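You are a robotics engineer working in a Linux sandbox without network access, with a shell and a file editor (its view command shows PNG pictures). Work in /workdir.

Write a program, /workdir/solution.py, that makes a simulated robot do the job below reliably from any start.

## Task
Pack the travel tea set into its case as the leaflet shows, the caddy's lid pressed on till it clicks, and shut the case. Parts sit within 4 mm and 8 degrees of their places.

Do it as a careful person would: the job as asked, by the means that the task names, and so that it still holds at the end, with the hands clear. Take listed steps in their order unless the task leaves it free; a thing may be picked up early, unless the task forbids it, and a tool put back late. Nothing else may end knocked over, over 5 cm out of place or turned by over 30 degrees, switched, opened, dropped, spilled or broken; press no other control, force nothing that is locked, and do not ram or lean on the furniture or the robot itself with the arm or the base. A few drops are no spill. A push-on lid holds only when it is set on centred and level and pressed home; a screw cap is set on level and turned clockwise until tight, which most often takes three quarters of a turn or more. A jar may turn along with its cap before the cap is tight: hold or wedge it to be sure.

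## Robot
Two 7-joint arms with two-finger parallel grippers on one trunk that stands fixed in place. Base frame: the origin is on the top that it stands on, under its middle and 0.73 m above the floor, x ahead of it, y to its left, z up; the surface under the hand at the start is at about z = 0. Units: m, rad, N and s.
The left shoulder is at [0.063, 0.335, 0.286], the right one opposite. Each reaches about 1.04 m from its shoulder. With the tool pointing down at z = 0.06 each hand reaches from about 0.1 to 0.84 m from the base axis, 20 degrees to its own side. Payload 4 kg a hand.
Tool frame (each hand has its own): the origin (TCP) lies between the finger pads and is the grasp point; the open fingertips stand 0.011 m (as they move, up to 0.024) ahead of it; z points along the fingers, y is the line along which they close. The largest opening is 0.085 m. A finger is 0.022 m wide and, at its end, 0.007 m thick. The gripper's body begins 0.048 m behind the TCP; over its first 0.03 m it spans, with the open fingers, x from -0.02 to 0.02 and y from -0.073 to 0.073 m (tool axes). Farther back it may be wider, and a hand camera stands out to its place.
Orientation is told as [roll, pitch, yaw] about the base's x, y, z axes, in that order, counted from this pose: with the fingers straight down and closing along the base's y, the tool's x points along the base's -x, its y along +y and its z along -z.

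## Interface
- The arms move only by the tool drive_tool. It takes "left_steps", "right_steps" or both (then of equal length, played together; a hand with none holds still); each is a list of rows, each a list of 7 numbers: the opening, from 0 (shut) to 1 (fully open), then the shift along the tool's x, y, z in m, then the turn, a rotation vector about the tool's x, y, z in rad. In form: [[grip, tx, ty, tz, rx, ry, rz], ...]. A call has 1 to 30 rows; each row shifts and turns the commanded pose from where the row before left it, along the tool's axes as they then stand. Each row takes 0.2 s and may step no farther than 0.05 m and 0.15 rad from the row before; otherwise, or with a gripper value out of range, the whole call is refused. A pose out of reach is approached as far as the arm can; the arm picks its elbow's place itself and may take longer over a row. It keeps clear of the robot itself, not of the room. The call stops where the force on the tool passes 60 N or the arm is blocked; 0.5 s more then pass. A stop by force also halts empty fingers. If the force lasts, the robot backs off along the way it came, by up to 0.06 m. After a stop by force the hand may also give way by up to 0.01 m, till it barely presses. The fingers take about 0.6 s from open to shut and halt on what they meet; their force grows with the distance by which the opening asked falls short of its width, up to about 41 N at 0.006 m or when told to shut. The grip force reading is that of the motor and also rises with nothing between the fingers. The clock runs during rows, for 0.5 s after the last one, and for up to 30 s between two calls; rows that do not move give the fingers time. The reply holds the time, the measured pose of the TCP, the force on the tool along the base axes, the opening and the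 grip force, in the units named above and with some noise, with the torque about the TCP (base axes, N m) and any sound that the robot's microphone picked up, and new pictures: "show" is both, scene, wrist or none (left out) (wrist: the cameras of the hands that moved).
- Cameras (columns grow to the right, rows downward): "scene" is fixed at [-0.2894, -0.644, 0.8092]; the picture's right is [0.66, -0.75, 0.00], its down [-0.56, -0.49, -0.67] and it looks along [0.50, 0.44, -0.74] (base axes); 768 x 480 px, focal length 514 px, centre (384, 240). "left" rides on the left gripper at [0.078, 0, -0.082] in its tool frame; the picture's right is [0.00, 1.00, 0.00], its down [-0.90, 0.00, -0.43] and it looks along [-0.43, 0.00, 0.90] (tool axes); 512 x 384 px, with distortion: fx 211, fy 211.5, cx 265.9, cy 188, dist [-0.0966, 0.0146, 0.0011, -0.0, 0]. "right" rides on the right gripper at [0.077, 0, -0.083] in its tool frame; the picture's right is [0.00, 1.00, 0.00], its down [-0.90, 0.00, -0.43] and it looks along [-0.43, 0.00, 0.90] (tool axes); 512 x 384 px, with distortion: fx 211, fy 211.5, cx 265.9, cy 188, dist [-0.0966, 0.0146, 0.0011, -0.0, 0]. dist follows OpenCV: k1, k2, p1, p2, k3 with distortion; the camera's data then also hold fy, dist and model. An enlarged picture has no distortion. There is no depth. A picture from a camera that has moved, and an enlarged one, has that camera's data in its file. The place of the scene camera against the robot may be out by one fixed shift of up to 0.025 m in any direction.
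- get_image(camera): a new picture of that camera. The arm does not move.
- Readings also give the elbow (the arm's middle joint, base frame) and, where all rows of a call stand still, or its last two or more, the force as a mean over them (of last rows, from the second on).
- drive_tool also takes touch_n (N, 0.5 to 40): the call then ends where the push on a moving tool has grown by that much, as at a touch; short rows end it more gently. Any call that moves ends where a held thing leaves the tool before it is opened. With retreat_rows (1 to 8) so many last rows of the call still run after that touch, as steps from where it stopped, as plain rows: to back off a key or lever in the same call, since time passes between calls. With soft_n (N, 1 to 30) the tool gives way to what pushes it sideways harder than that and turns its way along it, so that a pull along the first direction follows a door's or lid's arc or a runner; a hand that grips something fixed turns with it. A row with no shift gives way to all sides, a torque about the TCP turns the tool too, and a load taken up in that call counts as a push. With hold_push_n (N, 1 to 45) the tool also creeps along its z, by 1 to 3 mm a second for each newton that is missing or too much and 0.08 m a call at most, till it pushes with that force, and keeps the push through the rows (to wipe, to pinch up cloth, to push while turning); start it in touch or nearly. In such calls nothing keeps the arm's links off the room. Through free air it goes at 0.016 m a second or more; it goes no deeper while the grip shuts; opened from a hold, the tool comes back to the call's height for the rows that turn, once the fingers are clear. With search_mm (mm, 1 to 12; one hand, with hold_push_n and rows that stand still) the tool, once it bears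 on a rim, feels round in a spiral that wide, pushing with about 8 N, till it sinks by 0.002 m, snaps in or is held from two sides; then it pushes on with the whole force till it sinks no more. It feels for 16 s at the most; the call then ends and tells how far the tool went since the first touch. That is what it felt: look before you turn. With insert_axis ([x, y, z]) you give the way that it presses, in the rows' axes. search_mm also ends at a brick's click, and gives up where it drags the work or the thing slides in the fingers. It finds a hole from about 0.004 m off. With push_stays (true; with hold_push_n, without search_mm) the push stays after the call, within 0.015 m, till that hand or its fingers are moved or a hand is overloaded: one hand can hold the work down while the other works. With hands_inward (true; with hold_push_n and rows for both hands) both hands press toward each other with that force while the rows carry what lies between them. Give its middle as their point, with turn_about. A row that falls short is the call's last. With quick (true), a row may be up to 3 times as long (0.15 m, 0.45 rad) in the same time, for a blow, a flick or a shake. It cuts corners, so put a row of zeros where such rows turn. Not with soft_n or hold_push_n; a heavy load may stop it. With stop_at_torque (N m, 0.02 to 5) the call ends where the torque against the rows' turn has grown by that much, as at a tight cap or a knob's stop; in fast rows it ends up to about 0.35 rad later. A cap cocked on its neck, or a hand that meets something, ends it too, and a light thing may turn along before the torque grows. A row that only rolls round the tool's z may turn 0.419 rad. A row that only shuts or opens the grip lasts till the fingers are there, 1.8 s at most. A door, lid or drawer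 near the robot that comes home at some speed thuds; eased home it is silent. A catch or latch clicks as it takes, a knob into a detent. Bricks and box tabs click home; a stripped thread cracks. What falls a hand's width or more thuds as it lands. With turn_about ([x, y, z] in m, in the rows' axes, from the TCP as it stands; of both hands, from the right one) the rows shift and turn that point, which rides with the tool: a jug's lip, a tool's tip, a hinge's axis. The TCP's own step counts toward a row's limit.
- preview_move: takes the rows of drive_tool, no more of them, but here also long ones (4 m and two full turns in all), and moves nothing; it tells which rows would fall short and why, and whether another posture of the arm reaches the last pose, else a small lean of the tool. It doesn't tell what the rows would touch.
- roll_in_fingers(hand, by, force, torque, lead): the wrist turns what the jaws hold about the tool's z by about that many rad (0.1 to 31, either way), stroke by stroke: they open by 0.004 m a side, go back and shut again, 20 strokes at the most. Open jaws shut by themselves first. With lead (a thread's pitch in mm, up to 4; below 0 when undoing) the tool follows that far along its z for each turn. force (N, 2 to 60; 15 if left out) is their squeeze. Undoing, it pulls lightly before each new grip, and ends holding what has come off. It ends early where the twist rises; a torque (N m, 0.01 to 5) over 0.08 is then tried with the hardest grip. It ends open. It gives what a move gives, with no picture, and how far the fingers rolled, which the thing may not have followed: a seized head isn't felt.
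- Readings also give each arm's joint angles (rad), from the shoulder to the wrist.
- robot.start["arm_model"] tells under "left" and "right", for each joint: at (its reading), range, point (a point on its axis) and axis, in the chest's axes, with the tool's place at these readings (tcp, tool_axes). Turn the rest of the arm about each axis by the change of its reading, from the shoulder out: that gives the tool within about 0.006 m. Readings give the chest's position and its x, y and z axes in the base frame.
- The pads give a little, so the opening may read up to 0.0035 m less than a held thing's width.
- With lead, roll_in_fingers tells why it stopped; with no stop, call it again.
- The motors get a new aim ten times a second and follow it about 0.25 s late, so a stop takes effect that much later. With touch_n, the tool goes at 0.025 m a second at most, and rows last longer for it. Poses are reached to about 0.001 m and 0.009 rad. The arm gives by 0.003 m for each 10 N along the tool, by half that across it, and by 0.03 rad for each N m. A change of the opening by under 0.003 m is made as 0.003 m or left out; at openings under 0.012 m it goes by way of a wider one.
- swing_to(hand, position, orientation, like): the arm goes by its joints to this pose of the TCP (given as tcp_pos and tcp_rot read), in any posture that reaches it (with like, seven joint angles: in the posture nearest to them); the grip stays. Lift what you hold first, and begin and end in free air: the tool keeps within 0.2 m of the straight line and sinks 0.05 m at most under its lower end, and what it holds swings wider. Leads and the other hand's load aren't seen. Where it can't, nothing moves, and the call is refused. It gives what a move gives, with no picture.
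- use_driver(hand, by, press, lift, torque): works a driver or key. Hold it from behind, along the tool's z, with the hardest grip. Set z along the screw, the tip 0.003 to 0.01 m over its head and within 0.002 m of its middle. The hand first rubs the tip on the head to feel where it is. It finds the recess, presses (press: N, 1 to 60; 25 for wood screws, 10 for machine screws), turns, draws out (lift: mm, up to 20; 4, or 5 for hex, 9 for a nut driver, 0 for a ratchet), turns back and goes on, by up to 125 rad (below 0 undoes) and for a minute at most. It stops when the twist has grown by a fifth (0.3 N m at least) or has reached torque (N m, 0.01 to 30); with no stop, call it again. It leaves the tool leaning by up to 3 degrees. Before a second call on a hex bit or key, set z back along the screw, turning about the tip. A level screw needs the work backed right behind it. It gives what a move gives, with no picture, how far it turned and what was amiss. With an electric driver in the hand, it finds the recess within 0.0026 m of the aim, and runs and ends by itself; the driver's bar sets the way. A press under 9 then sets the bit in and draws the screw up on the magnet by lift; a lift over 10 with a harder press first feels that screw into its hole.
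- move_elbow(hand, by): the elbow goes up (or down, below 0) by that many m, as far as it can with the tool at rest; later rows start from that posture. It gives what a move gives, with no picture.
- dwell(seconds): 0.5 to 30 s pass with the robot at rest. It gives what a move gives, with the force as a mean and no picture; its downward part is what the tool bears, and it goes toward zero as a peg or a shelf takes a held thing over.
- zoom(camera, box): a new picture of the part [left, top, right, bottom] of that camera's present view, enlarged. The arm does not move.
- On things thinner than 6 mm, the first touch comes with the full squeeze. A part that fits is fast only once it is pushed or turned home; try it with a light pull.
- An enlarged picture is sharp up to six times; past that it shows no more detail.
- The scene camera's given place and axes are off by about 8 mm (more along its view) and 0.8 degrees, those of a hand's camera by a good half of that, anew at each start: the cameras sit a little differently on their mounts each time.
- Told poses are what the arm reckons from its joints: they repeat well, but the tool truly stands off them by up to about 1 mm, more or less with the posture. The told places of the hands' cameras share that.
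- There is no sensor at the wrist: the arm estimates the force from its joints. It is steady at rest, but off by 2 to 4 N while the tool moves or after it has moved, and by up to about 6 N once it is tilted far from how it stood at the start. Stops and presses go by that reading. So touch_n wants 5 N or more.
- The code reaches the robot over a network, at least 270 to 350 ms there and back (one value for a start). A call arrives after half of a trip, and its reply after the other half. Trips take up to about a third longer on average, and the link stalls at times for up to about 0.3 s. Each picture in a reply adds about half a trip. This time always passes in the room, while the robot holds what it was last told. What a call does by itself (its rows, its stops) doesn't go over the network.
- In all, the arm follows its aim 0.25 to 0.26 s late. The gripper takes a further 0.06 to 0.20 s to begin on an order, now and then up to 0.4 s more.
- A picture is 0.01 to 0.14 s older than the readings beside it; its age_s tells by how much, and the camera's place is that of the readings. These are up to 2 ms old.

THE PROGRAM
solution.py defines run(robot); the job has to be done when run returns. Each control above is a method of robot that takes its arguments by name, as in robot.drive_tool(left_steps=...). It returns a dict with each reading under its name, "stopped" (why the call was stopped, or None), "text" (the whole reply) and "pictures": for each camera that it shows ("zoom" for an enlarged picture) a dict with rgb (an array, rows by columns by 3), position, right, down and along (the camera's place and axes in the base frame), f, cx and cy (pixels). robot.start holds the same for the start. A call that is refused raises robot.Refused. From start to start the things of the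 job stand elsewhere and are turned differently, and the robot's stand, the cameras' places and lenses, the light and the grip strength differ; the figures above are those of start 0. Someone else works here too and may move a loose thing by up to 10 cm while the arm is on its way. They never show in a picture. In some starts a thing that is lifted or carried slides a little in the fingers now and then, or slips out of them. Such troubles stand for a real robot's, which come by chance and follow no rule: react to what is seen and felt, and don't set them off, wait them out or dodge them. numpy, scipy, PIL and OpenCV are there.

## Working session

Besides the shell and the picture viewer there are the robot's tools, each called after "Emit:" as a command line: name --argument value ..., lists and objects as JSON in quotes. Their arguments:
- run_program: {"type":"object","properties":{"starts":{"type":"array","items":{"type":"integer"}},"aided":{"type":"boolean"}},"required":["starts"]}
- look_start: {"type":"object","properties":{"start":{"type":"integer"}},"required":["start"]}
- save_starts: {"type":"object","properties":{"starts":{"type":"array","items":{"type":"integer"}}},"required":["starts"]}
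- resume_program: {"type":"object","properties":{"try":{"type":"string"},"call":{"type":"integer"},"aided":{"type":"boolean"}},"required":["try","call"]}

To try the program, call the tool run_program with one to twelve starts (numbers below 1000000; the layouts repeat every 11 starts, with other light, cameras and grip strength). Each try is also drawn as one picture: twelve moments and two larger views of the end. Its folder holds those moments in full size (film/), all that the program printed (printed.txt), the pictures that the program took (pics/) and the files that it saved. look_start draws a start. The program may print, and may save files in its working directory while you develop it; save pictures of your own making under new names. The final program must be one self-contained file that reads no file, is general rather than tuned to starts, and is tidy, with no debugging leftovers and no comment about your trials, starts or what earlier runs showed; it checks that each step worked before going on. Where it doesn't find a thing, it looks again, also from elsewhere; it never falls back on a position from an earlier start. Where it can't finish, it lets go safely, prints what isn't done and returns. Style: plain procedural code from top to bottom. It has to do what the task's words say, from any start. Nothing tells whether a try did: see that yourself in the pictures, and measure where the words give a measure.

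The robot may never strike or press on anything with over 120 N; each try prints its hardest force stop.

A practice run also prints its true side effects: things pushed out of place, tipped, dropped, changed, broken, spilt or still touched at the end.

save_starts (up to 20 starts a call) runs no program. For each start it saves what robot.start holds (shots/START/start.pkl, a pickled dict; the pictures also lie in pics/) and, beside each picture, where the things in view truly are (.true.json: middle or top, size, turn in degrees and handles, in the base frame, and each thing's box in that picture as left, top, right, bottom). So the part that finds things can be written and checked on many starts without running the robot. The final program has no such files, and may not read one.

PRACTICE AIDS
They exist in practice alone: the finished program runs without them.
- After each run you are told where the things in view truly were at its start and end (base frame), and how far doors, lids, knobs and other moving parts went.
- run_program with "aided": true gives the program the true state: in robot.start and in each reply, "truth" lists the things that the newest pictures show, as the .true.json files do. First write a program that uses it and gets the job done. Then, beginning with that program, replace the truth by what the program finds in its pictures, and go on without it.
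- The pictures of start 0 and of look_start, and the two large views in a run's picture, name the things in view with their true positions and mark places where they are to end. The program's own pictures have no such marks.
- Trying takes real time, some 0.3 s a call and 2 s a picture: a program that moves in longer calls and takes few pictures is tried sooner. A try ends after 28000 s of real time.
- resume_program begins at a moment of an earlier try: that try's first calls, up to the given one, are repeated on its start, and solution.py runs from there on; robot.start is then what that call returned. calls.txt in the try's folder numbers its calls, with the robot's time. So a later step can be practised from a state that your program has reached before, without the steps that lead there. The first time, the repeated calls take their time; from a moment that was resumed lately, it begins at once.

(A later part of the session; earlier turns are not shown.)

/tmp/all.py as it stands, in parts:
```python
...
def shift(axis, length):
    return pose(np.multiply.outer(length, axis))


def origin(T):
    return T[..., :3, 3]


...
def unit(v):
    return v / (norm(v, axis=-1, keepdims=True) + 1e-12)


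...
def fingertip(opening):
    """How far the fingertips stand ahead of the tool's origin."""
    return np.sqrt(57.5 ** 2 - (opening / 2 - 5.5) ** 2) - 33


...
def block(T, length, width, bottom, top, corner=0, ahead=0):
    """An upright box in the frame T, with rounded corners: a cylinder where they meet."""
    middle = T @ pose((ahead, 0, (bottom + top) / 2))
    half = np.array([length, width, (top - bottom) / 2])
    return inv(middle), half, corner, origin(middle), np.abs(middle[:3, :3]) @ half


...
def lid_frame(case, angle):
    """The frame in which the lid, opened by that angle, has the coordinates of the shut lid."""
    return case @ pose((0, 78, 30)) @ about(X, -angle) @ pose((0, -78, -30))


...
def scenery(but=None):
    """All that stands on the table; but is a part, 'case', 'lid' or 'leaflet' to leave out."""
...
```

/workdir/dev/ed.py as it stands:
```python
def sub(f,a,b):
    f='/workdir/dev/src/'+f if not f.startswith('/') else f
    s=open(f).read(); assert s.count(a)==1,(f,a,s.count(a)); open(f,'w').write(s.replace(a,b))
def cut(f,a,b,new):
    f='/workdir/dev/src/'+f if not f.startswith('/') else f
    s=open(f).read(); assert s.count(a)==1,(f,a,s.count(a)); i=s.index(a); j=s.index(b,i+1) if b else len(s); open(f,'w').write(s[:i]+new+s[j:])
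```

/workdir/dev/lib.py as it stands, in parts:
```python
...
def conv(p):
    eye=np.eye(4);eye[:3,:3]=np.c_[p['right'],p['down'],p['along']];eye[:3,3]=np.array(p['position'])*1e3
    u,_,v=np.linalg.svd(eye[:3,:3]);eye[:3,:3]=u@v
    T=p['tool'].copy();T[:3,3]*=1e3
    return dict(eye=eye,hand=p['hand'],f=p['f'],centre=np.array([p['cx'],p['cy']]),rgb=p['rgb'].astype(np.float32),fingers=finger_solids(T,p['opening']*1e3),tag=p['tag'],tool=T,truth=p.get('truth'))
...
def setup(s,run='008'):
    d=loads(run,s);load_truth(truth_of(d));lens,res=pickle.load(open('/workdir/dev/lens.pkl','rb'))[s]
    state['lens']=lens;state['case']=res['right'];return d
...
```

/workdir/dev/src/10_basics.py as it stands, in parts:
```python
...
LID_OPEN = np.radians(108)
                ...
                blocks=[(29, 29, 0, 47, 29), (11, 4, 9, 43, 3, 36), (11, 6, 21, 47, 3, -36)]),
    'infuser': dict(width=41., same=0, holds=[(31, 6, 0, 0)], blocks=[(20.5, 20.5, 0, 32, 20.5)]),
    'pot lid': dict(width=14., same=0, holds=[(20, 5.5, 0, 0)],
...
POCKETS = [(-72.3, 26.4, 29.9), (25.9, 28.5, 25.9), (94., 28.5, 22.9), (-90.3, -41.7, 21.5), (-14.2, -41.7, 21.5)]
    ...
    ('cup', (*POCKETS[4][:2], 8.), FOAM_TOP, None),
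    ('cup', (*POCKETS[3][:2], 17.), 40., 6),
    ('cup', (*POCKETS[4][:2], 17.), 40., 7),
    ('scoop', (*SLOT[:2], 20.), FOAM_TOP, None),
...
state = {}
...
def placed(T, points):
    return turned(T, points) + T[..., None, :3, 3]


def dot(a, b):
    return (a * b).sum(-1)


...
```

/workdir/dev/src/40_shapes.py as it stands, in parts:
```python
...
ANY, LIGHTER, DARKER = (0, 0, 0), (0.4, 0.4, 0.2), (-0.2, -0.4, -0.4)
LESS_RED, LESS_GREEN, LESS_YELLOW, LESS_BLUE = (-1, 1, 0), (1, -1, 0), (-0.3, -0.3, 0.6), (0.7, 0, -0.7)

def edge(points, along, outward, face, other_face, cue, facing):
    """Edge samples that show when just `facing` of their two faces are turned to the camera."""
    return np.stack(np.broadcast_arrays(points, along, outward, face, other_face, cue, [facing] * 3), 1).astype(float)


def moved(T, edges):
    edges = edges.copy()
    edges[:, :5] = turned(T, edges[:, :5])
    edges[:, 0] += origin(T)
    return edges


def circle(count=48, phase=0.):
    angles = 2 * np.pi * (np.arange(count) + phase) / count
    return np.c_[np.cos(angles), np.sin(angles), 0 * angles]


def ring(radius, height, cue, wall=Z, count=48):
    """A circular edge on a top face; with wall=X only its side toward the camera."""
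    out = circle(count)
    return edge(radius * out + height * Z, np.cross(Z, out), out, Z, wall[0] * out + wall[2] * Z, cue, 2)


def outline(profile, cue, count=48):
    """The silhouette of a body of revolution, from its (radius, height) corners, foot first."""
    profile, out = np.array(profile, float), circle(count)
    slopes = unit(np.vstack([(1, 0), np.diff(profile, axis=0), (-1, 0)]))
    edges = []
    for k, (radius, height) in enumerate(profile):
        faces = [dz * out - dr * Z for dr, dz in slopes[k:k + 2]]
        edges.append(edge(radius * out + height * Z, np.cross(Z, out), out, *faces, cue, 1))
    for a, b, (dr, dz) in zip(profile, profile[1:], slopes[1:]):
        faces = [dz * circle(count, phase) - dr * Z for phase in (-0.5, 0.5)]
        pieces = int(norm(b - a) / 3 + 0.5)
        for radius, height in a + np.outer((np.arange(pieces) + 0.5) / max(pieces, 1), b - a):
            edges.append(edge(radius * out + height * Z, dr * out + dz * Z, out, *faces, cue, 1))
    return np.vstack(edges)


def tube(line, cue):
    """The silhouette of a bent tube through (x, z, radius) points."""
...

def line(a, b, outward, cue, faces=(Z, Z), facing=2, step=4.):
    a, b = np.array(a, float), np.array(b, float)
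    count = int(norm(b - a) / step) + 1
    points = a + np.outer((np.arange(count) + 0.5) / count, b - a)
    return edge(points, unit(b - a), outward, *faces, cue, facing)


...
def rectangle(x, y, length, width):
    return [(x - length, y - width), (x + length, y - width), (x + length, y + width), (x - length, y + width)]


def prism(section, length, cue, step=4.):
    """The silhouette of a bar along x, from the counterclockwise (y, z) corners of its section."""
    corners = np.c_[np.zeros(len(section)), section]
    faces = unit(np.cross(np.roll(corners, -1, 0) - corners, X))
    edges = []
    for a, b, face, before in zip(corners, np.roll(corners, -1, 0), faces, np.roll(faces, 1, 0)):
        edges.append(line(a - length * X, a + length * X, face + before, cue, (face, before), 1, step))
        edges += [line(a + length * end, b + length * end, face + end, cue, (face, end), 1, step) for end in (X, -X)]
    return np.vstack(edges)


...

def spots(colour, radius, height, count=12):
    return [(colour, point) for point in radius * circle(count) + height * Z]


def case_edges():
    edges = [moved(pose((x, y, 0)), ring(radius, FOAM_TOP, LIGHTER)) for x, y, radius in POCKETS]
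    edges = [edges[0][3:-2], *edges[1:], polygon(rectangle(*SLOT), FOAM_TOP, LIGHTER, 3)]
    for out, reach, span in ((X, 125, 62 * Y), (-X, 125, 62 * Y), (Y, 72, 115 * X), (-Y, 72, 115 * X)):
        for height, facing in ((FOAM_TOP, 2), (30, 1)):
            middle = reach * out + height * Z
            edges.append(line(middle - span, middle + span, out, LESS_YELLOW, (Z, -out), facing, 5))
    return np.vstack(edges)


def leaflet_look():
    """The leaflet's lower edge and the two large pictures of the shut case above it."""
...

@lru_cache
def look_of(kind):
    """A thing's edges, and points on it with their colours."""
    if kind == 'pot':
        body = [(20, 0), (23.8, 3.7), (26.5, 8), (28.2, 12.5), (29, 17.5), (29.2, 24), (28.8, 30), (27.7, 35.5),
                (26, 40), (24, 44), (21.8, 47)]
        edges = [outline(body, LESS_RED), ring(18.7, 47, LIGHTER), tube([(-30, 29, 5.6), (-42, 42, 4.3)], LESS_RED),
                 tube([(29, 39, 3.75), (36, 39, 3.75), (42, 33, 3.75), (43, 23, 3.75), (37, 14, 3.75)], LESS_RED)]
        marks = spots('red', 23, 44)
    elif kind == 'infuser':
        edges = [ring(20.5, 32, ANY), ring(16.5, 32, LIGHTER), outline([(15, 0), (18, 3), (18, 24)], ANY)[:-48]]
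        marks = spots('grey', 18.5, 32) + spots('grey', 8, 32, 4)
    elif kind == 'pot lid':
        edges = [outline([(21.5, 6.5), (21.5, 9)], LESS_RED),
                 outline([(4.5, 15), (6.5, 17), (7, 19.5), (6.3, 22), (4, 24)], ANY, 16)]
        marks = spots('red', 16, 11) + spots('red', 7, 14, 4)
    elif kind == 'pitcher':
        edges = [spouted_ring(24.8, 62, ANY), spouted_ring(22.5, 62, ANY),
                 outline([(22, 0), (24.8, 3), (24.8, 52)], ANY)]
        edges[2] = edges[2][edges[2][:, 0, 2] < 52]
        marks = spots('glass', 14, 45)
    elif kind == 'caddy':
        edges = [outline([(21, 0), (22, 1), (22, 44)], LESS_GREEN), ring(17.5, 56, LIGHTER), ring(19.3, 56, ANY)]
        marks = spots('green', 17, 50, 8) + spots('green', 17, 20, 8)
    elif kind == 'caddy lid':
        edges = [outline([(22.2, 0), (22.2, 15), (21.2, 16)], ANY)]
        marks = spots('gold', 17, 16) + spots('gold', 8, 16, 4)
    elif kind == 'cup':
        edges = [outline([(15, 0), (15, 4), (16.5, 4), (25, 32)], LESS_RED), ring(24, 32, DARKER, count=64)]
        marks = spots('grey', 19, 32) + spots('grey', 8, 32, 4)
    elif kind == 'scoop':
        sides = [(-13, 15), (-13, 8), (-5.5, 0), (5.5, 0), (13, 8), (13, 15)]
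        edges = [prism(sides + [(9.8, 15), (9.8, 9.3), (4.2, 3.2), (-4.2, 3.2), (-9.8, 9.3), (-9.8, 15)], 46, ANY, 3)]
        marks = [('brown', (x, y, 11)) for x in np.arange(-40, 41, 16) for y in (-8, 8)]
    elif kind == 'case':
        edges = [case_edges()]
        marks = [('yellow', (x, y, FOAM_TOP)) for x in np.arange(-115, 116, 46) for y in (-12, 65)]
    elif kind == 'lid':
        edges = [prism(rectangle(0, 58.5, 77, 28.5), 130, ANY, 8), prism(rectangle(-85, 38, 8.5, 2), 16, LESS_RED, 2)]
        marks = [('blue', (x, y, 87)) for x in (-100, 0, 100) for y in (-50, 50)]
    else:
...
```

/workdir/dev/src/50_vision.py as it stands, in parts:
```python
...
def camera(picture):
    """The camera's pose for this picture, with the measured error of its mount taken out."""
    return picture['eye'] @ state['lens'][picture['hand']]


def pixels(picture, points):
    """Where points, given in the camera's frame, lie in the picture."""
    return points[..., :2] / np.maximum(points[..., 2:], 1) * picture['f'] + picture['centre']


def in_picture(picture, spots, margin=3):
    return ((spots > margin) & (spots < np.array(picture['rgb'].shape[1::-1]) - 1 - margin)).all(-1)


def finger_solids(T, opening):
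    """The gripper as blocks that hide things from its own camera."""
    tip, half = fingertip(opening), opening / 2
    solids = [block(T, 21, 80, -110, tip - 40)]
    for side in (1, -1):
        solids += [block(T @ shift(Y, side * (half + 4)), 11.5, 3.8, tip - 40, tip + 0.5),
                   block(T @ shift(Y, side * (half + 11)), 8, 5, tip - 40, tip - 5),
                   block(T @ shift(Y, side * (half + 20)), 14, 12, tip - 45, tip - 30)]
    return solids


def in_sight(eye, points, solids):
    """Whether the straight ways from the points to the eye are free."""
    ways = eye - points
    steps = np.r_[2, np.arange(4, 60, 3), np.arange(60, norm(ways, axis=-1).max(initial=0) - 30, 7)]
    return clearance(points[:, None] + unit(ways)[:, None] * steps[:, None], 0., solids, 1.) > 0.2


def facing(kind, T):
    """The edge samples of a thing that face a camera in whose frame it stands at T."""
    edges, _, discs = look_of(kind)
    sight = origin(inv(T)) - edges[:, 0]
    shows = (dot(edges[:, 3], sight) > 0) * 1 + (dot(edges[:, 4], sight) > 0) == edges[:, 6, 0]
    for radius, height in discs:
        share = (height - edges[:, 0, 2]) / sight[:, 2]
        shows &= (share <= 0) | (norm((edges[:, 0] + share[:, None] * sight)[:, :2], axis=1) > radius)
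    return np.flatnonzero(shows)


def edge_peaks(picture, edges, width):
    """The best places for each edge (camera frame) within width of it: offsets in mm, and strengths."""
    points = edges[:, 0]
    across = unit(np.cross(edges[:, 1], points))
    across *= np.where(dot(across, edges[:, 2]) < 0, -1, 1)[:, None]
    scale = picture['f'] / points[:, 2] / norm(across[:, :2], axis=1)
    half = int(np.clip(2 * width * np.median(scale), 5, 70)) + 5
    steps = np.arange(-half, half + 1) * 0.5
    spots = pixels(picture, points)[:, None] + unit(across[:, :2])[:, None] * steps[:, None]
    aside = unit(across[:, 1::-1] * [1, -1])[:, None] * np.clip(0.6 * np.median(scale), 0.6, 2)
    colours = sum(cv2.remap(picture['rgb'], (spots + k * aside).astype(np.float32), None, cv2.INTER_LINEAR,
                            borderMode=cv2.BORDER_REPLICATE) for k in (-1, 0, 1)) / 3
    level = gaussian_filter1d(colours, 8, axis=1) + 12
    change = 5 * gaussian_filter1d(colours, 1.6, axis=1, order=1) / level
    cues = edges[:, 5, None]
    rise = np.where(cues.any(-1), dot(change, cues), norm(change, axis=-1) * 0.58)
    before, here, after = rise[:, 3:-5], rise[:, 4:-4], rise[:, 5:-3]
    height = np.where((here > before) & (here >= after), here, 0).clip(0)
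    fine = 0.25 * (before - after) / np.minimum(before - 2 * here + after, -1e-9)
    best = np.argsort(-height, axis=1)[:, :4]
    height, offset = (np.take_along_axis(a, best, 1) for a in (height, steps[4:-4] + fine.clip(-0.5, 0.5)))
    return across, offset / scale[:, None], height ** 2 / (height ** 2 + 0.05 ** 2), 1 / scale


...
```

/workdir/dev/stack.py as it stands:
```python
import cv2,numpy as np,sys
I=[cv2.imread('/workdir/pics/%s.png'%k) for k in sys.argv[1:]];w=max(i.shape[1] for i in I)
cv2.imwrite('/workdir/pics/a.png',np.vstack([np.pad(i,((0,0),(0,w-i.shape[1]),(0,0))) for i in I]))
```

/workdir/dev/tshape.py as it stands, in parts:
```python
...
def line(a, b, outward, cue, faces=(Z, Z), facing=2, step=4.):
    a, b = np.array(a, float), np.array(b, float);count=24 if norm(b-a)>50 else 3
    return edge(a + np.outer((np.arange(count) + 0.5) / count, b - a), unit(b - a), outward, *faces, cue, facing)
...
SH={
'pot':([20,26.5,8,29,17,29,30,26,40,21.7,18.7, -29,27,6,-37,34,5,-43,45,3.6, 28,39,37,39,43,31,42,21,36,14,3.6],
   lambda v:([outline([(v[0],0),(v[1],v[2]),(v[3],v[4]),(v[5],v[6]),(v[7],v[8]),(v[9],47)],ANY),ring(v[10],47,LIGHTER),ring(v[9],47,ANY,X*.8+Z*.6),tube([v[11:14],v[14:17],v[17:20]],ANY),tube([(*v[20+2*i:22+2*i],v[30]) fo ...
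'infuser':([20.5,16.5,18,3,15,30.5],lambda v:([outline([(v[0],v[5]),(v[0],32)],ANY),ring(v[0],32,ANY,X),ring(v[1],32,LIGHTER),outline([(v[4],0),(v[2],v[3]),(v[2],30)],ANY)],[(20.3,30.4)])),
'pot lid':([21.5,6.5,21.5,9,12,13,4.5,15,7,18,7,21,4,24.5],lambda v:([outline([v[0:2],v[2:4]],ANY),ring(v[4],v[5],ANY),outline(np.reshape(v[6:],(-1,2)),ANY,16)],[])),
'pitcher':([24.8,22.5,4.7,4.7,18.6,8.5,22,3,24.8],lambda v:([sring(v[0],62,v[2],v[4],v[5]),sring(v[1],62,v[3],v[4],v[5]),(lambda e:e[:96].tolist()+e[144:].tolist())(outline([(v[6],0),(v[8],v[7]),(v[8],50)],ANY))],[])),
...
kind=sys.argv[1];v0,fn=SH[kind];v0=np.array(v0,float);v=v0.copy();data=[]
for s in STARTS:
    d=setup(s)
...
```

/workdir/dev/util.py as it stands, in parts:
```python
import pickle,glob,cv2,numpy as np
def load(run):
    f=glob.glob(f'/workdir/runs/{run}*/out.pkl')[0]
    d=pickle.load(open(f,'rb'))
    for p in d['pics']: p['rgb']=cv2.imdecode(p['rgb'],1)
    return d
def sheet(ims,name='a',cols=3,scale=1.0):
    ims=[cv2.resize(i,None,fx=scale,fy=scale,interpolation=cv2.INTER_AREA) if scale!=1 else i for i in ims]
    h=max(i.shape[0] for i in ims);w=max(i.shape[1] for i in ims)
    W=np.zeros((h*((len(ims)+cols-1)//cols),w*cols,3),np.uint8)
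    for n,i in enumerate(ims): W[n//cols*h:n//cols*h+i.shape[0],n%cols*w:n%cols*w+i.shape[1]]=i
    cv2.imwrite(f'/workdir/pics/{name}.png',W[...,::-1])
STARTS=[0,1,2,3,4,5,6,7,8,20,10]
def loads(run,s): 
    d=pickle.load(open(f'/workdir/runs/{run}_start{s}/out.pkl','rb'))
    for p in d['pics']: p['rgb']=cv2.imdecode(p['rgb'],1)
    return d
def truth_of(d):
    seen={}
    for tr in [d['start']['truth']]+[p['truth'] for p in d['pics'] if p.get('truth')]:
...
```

View /workdir/pics/a.png

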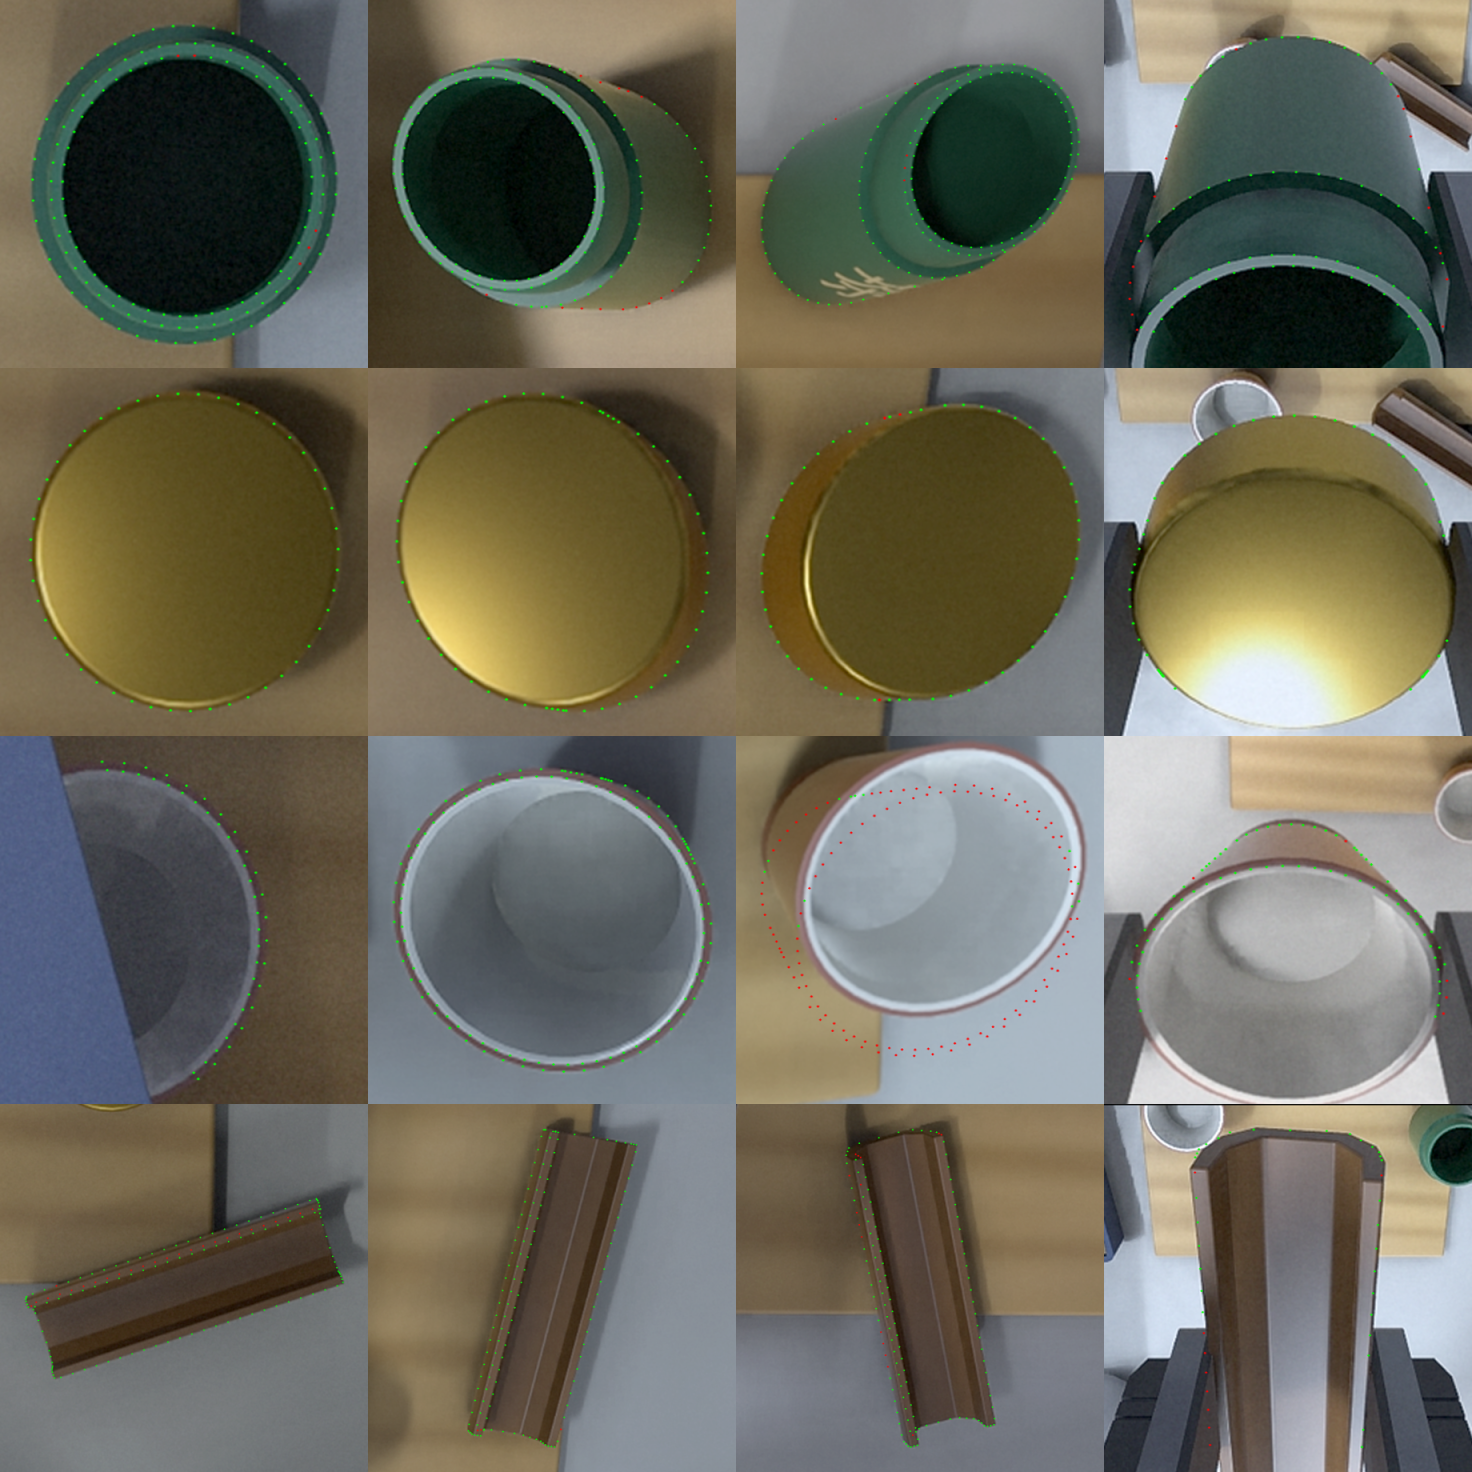

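```bash
cd /workdir/dev; python - <<'EOF'
from ed import *
cut('50_vision.py','def facing(','def edge_peaks','''def facing(kind, T):
    """The numbers of the edge samples that a thing shows to a camera in whose frame it stands at T."""
    edges, _, discs = look_of(kind)
    sight, under = origin(inv(T)) - edges[:, 0], False
    for radius, height in discs:
        share = (height - edges[:, 0, 2]) / sight[:, 2]
        under = under | (share > 0) & (norm((edges[:, 0] + share[:, None] * sight)[:, :2], axis=1) < radius)
    fronts = (dot(edges[:, 3], sight) > 0) * 1 + (dot(edges[:, 4], sight) > 0)
    return np.flatnonzero(np.where(under, INSIDE, fronts) == edges[:, 6, 0])


''')
cut('50_vision.py','def finger_solids','def in_sight','''def finger_solids(T, opening):
    """The gripper as blocks that hide things from its own camera."""
    tip, half = fingertip(opening), opening / 2
    solids = [block(T, 20, 75, -110, -50)]
    for side in (1, -1):
        solids += [block(T @ shift(Y, side * (half + middle)), length, width, tip - back, tip - front)
                   for middle, length, width, back, front in
                   ((4, 11.5, 3.8, 40, -0.5), (11, 8, 5, 40, 5), (20, 14, 12, 45, 30), (20, 20, 22, 75, 40))]
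    return solids


''')
cut('40_shapes.py','\n\ndef edge(','def moved','''
# An edge shows as an outline (one of its faces is turned to the camera), as a crease (both are), or
# inside a vessel, through its mouth.
OUTLINE, CREASE, INSIDE = 1, 2, 3


def edge(points, along, outward, face, other_face, cue, shows):
    """Samples of an edge, each with seven rows of three numbers."""
    return np.stack(np.broadcast_arrays(points, along, outward, face, other_face, cue, [shows] * 3), 1).astype(float)


''')
cut('40_shapes.py','def ring(','def outline','''def ring(radius, height, cue, wall=Z, shows=CREASE, count=48):
    """A circular edge between a level face and a wall that faces this way at the ring's +x side."""
    out = circle(count)
    return edge(radius * out + height * Z, np.cross(Z, out), out, Z, wall[0] * out + wall[2] * Z, cue, shows)


''')
s=open('src/40_shapes.py').read()
s=s.replace('*faces, cue, 1)','*faces, cue, OUTLINE)').replace('facing=2, step','shows=CREASE, step').replace('*faces, cue, facing)','*faces, cue, shows)').replace('for height, facing in ((FOAM_TOP, 2), (30, 1))','for height, shows in ((FOAM_TOP, CREASE), (30, OUTLINE))').replace('(Z, -out), facing, 5','(Z, -out), shows, 5')
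open('src/40_shapes.py','w').write(s)
cut('40_shapes.py','def prism(','def spots','''def prism(section, length, cue, step, shows=OUTLINE):
    """The edges of a bar along x, from the counterclockwise (y, z) corners of its section."""
    corners = np.c_[np.zeros(len(section)), section]
    faces = unit(np.cross(np.roll(corners, -1, 0) - corners, X))
    edges = []
    for a, b, face, before in zip(corners, np.roll(corners, -1, 0), faces, np.roll(faces, 1, 0)):
        edges.append(line(a - length * X, a + length * X, face + before, cue, (face, before), shows, step))
        edges += [line(a + length * end, b + length * end, face + end, cue, (face, end), shows, step / 2)
                  for end in (X, -X)]
    return np.vstack(edges)


def spouted_ring(radius, height, spout):
    """A ring of the pitcher's rim, drawn out to its spout."""
    edges, off = ring(radius, height, ANY, count=96), np.abs(np.arange(96) - 48)
    edges[:, 0] += spout * np.maximum(1 - off / 9, 0)[:, None] ** 1.5 * circle(96)
    edges[:, 1] = unit(np.roll(edges[:, 0], -1, 0) - np.roll(edges[:, 0], 1, 0))
    return edges[(off % 2 == 1) | (off < 9) & (off > 0)]


''')
cut('40_shapes.py','@lru_cache\ndef look_of',None,'''@lru_cache
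def look_of(kind):
    """A thing's edges, points on it with their colours, and discs (radius, height) that hide its own edges."""
    discs = []
    if kind == 'pot':
        handle = [(x, z, 3.6) for x, z in ((28, 38.5), (38, 39), (43.2, 34.3), (43.2, 18.7), (37.6, 12.6))]
        edges = [outline([(20, 0), (26.8, 8.2), (28.9, 16), (29, 28.5), (26, 40.6), (22, 47)], ANY),
                 ring(18.4, 47, LIGHTER), ring(22, 47, ANY, X + Z), tube(handle, ANY),
                 tube([(-29.6, 26.2, 6.3), (-35.8, 31, 5.3), (-43.4, 44.8, 3.4)], ANY)]
        marks, discs = spots('red', 23, 44), [(28, 30), (25, 40), (21, 46.5)]
    elif kind == 'infuser':
        edges = [ring(21, 32, ANY), ring(16.25, 32, ANY), ring(13.5, 2, ANY, shows=INSIDE, count=32),
                 outline([(15, 0), (17.9, 4.4), (17.9, 30)], ANY)]
        marks, discs = spots('grey', 18.5, 32) + spots('grey', 8, 32, 4), [(18.2, 31), (20.5, 30.5)]
    elif kind == 'pot lid':
        edges = [outline([(21.4, 7), (21.45, 9.5)], ANY),
                 outline([(4.5, 15), (6.9, 17.3), (6.9, 22.2), (4, 24.5)], ANY, 16)]
        marks = spots('red', 16, 11) + spots('red', 7, 14, 4)
    elif kind == 'pitcher':
        body = outline([(22, 0), (25, 3), (25, 52)], ANY)
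        edges = [spouted_ring(25.4, 62, 4.6), spouted_ring(22.9, 62, 4.2), body[body[:, 0, 2] < 52]]
        marks = spots('glass', 14, 45)
    elif kind == 'caddy':
        edges = [outline([(21, 0), (21.95, 1.5), (21.95, 44)], ANY), ring(21.95, 44, ANY, X),
                 ring(17.45, 56, LIGHTER), ring(19.05, 56, ANY)]
        marks, discs = spots('green', 15, 50, 8) + spots('green', 15, 25, 8), [(19, 55.9), (19, 50)]
    elif kind == 'caddy lid':
        edges = [outline([(22.05, 0), (22.05, 14), (20.7, 16)], ANY), ring(21.4, 15, ANY, X)]
        marks = spots('gold', 17, 16) + spots('gold', 8, 16, 4)
    elif kind == 'cup':
        edges = [outline([(16.4, 4.4), (25, 32)], ANY), ring(23.8, 32, DARKER, count=64),
                 ring(14.5, 7, ANY, shows=INSIDE, count=24)]
        marks, discs = spots('grey', 19, 32) + spots('grey', 8, 32, 4), [(22, 31.9)]
    elif kind == 'scoop':
        half = [(6.5, 0), (13, 6), (13, 15), (10, 15), (10, 7), (5, 3)]
        section = half + [(-y, z) for y, z in half[::-1]]
        edges = [prism(section, 45.8, ANY, 5), prism(section, 45.8, ANY, 12, CREASE)]
        marks = [('brown', (x, y, 11)) for x in np.arange(-40, 41, 16) for y in (-8, 8)]
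    elif kind == 'case':
        edges = [case_edges()]
        marks = [('yellow', (x, y, FOAM_TOP)) for x in np.arange(-115, 116, 46) for y in (-12, 65)]
    elif kind == 'lid':
        edges = [prism(rectangle(0, 58.5, 77, 28.5), 130, ANY, 14), prism(rectangle(-85, 38, 8.5, 2), 16, LESS_RED, 3)]
        marks = [('blue', (x, y, 87)) for x in (-100, 0, 100) for y in (-50, 50)]
    else:
        return leaflet_look()
    return np.vstack(edges), marks, discs


''')
s=open('tshape.py').read()
s=s.replace("facing=2, step=4.","shows=2, step=4.").replace("cue, facing)","cue, shows)").replace("24 if norm(b-a)>50 else 3","int(90/step) if norm(b-a)>50 else 3")
s=s.replace("SHORT={","""SH['cup']=([16.4,4.4,25,23.8,14.5,7],lambda v:([outline([(v[0],v[1]),(v[2],32)],ANY),ring(v[3],32,DARKER,count=64),ring(v[4],v[5],ANY,shows=3)],[(22,31.9)]))
SH['infuser']=([21,16.25,13.5,2,17.9,4.4],lambda v:([ring(v[0],32,ANY),ring(v[1],32,ANY),ring(v[2],v[3],ANY,shows=3),outline([(15,0),(v[4],v[5]),(v[4],30)],ANY)],[(18.2,31),(20.5,30.5)]))
SH['caddy lid']=([22.05,14,20.7,21.4,15],lambda v:([outline([(v[0],0),(v[0],v[1]),(v[2],16)],ANY),ring(v[3],v[4],ANY,X)],[]))
def sc(v):
    h=[(v[0],0),(v[1],v[2]),(v[1],15),(v[3],15),(v[3],v[4]),(v[5],v[6])];s=h+[(-y,z) for y,z in h[::-1]]
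    return [prism(s,v[7],ANY,5),prism(s,v[7],ANY,8,2)],[]
SH['scoop']=([6.5,13,6,10,7,5,3,45.8],sc)
SHORT={""").replace("for s in STARTS:","for s in [s for s in STARTS if s!=8]:")
open('tshape.py','w').write(s)
EOF
(for k in infuser "caddy lid" scoop; do python tshape.py "$k"; done > /tmp/o1 2>&1 &  for k in cup ; do python tshape.py "$k"; done > /tmp/o2 2>&1; wait); cat /tmp/o1 /tmp/o2; python stack.py infuser scoop;  python -c "
import cv2
i=cv2.imread('/workdir/pics/a.png');cv2.imwrite('/workdir/pics/a.png',cv2.resize(i,None,fx=.8,fy=.8,interpolation=cv2.INTER_AREA))"
```

```text
infuser 14 score 0.82 0.75 held 0.83 
  [21.   16.27 14.02  1.85 17.78  4.28] 
 sd [0.02 0.02 0.04 0.17 0.06 0.22]
caddy lid 17 score 0.87 0.76 held 0.87 
  [22.   14.2  20.79 21.5  14.81] 
 sd [0.03 0.19 0.18 0.05 0.24]
scoop 14 score 0.75 0.49 held 0.58 
  [ 8.56 12.86  8.19 10.15  7.17  5.42  3.51 45.8 ] 
 sd [0.26 0.02 0.18 0.02 0.12 0.03 0.11 0.03]
cup 68 score 0.87 0.77 held 0.87 
  [16.55  4.89 24.97 23.82 15.55  9.31] 
 sd [0.11 0.29 0.01 0.01 0.01 0.06]
```

View /workdir/pics/a.png

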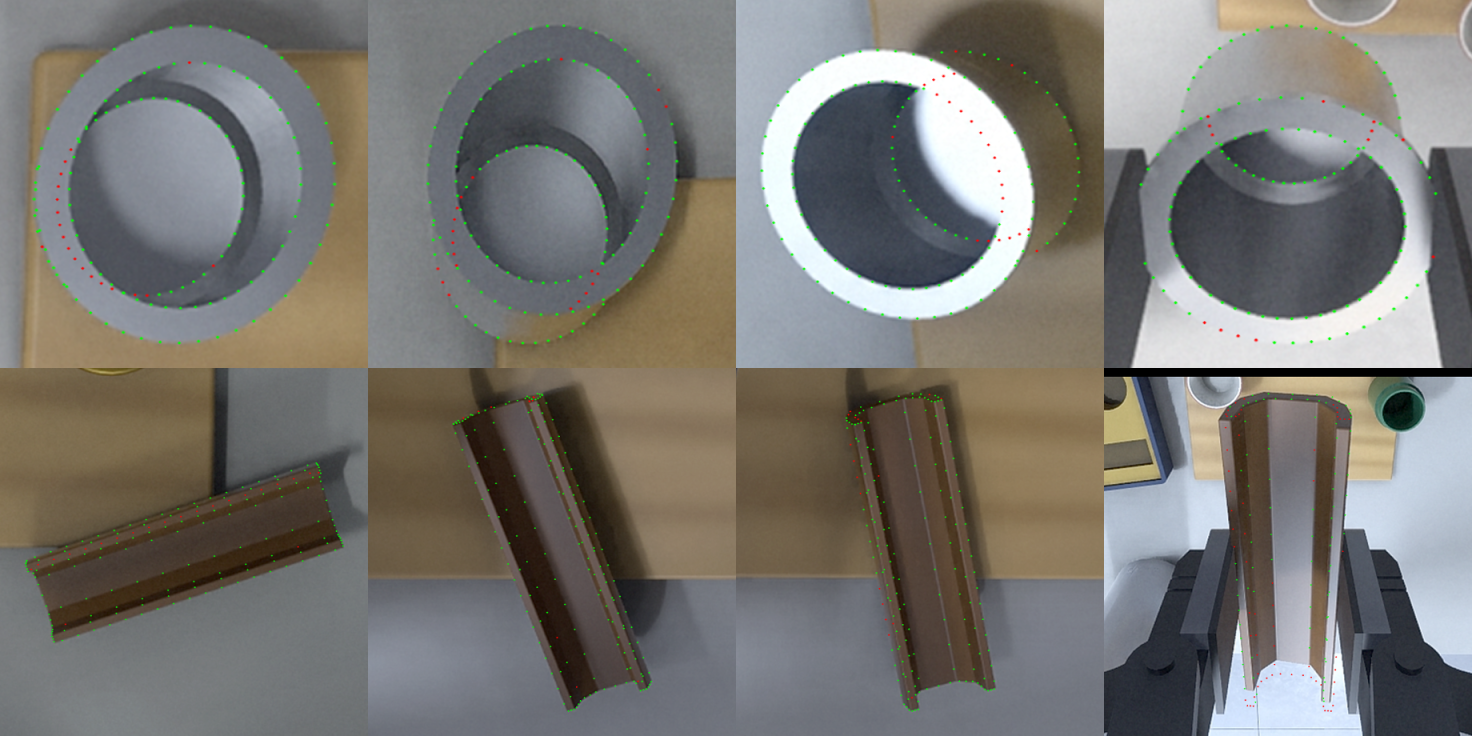

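```bash
cd /workdir/dev; python - <<'EOF'
from ed import *
sub('40_shapes.py',"ring(13.5, 2, ANY","ring(14, 1.9, ANY")
sub('40_shapes.py',"[(15, 0), (17.9, 4.4), (17.9, 30)]","[(15, 0), (17.85, 4.3), (17.85, 30)]")
sub('40_shapes.py',"[(18.2, 31), (20.5, 30.5)]","[(16, 32), (20.5, 30.5)]")
sub('40_shapes.py',"[(22.05, 0), (22.05, 14), (20.7, 16)], ANY), ring(21.4, 15, ANY, X)","[(22, 0), (22, 14.2), (20.8, 16)], ANY), ring(21.5, 14.8, ANY, X)")
sub('40_shapes.py',"(16.4, 4.4), (25, 32)","(16.5, 4.7), (25, 32)")
sub('40_shapes.py',"ring(14.5, 7, ANY","ring(15.55, 9.3, ANY")
sub('40_shapes.py',"[(6.5, 0), (13, 6), (13, 15), (10, 15), (10, 7), (5, 3)]","[(7, 0), (12.9, 6.5), (12.9, 15), (10.1, 15), (10.1, 7.2), (5.4, 3.3)]")
sub('40_shapes.py',"and discs (radius, height) that hide its own edges","and discs (radius, height) that hide its own edges, mouth first")
cut('50_vision.py',"    sight, under = origin","def edge_peaks","""    sight, shows = origin(inv(T)) - edges[:, 0], edges[:, 6, 0]
    shown = (dot(edges[:, 3], sight) > 0) * 1 + (dot(edges[:, 4], sight) > 0) == shows
    for radius, height in discs[::-1]:
        share = (height - edges[:, 0, 2]) / sight[:, 2]
        under = (share > 0) & (norm((edges[:, 0] + share[:, None] * sight)[:, :2], axis=1) < radius)
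        shown = np.where(shows == INSIDE, under, shown & ~under)
    return np.flatnonzero(shown)


""")
sub('10_basics.py',"(*POCKETS[3][:2], 17.)","(*POCKETS[3][:2], 17.3)")
sub('10_basics.py',"(*POCKETS[4][:2], 17.)","(*POCKETS[4][:2], 17.3)")
sub('10_basics.py',"blocks=[(20.5, 20.5, 0, 32, 20.5)]","blocks=[(21, 21, 0, 32, 21)]")
EOF
cat > tcol.py <<'EOF'
from lib import *
from collections import defaultdict
S=defaultdict(list)
def chroma(rgb):
    l=np.log(rgb+8);return np.stack([l[...,0]-l[...,1],l[...,1]-l[...,2],l[...,1]],-1)
for s in STARTS:
    d=setup(s);line_=[]
    for p in d['pics']:
        if p['tag']!='survey': continue
        p=conv(p);c=chroma(cv2.GaussianBlur(p['rgb'],(0,0),1));ok=(norm(c[...,:2],axis=-1)<0.3)&(c[...,2]>3.9);wb=np.median(c[ok],0);line_.append(wb);c=c-wb
        things=[(q['kind'],q['pose'],q) for q in state['parts']]+[('case',state['case'],'case'),('leaflet',state['leaflet'],'leaflet'),('lid',lid_frame(state['case'],LID_OPEN),'lid')]
        for k,T,but in things:
            for col in set(m[0] for m in look_of(k)[1]):
                P=placed(T,np.array([m[1] for m in look_of(k)[1] if m[0]==col],float));u=pixels(p,placed(inv(camera(p)),P))
                ok=in_picture(p,u)&in_sight(origin(camera(p)),P,scenery(but)+p['fingers'])
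                if ok.mean()>0.6: S[k,col].append(c[u[ok,1].round().astype(int),u[ok,0].round().astype(int)])
        for t in truth_of(d):
            if 'board' in t['name']:
                P=np.array(t['centre'])*1e3+np.random.uniform(-80,80,(20,3))*[1,1,0];u=pixels(p,placed(inv(camera(p)),P));ok=in_picture(p,u)&in_sight(origin(camera(p)),P,scenery()+p['fingers'])
                if ok.mean()>0.5: S['board',''].append(c[u[ok,1].round().astype(int),u[ok,0].round().astype(int)])
    print(s,np.array(line_).ravel())
for k,v in sorted(S.items()):
    m=np.array([np.median(a,0) for a in v]);a=np.vstack(v)
    print(k,len(v),'RG',np.percentile(m[:,0],[0,50,100]),'GB',np.percentile(m[:,1],[0,50,100]),'L',np.percentile(m[:,2],[0,50,100]),'| px 5-95',np.percentile(a,[5,95],axis=0).T.ravel())
EOF
python tcol.py
```

```text
0 [-0.08 -0.09  4.92 -0.07 -0.09  4.85 -0.06 -0.08  4.82 -0.07 -0.08  4.71]
1 [-0.11 -0.09  4.94 -0.12 -0.1   4.81 -0.07 -0.09  4.76 -0.08 -0.1   4.73]
2 [-0.05 -0.08  4.79 -0.04 -0.08  4.79 -0.04 -0.09  4.75 -0.04 -0.1   4.58]
3 [-0.02 -0.03  4.99 -0.02 -0.03  4.96 -0.01 -0.03  4.71 -0.02 -0.04  4.72]
4 [-0.04 -0.03  4.74 -0.03 -0.03  4.82 -0.04 -0.02  4.57 -0.05 -0.02  4.45]
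5 [-0.03 -0.04  4.87 -0.02 -0.03  4.82 -0.01 -0.02  4.85 -0.01 -0.02  4.84]
6 [-0.06 -0.07  4.8  -0.05 -0.08  4.76 -0.05 -0.11  4.86 -0.05 -0.11  4.7 ]
7 [-0.05 -0.05  4.76 -0.05 -0.05  4.8  -0.06 -0.05  4.75 -0.06 -0.06  4.58]
8 [-0.11 -0.09  4.93 -0.11 -0.09  4.85 -0.08 -0.1   4.9  -0.08 -0.1   4.57]
20 [-0.04 -0.06  4.7  -0.04 -0.06  4.67 -0.04 -0.07  4.51 -0.04 -0.07  4.5 ]
10 [-0.01 -0.02  4.83 -0.01 -0.02  4.98 -0.09 -0.1   4.9  -0.09 -0.11  4.86]
('board', '') 43 RG [0.18 0.24 0.27] GB [0.3  0.43 0.54] L [-1.02 -0.22  0.09] | px 5-95 [ 0.18  0.28  0.28  0.53 -1.02  0.11]
('caddy', 'green') 19 RG [-0.61 -0.46 -0.22] GB [0.18 0.28 0.34] L [-2.1  -1.26 -0.88] | px 5-95 [-0.81 -0.14  0.13  0.39 -2.34 -0.52]
('caddy lid', 'gold') 21 RG [0.19 0.24 0.25] GB [0.8  0.94 1.  ] L [-1.04 -0.57  0.44] | px 5-95 [ 0.19  0.25  0.73  1.03 -1.04  0.44]
('case', 'yellow') 22 RG [0.19 0.2  0.21] GB [0.62 0.63 0.64] L [-0.43 -0.06  0.07] | px 5-95 [ 0.19  0.21  0.61  0.65 -0.54  0.11]
('cup', 'grey') 81 RG [-0.    0.01  0.03] GB [-0.03  0.03  0.04] L [-1.26 -0.2   0.13] | px 5-95 [-0.    0.04 -0.01  0.06 -1.08  0.18]
('infuser', 'grey') 18 RG [-0.02 -0.01  0.03] GB [-0.07 -0.04  0.07] L [-0.59 -0.19  0.63] | px 5-95 [-0.04  0.04 -0.09  0.07 -1.05  0.52]
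('leaflet', 'blue') 10 RG [-0.14 -0.13 -0.11] GB [-0.29 -0.28 -0.27] L [-1.35 -1.03 -0.92] | px 5-95 [-0.15 -0.05 -0.31 -0.19 -1.48 -0.87]
('leaflet', 'grey') 11 RG [0.01 0.01 0.02] GB [0.01 0.01 0.02] L [-0.18  0.26  0.36] | px 5-95 [ 0.    0.02  0.    0.02 -0.22  0.37]
('lid', 'blue') 17 RG [-0.18 -0.16 -0.07] GB [-0.34 -0.32 -0.23] L [-1.73 -0.91 -0.65] | px 5-95 [-0.18 -0.05 -0.34 -0.21 -1.73 -0.71]
('pitcher', 'glass') 19 RG [-0.05  0.06  0.08] GB [0.02 0.1  0.17] L [-0.54 -0.41 -0.09] | px 5-95 [-0.03  0.11  0.    0.23 -0.61 -0.1 ]
('pot', 'red') 25 RG [0.28 0.42 0.48] GB [0.04 0.12 0.19] L [-0.95 -0.63 -0.3 ] | px 5-95 [ 0.17  0.52  0.03  0.25 -1.06 -0.17]
('pot lid', 'red') 27 RG [0.34 0.44 0.5 ] GB [0.06 0.09 0.13] L [-1.12 -0.71 -0.45] | px 5-95 [ 0.31  0.53  0.04  0.15 -1.14 -0.35]
('scoop', 'brown') 20 RG [0.17 0.34 0.39] GB [0.07 0.33 0.43] L [-1.22 -1.03 -0.66] | px 5-95 [ 0.2   0.45  0.12  0.49 -1.89 -0.49]
```

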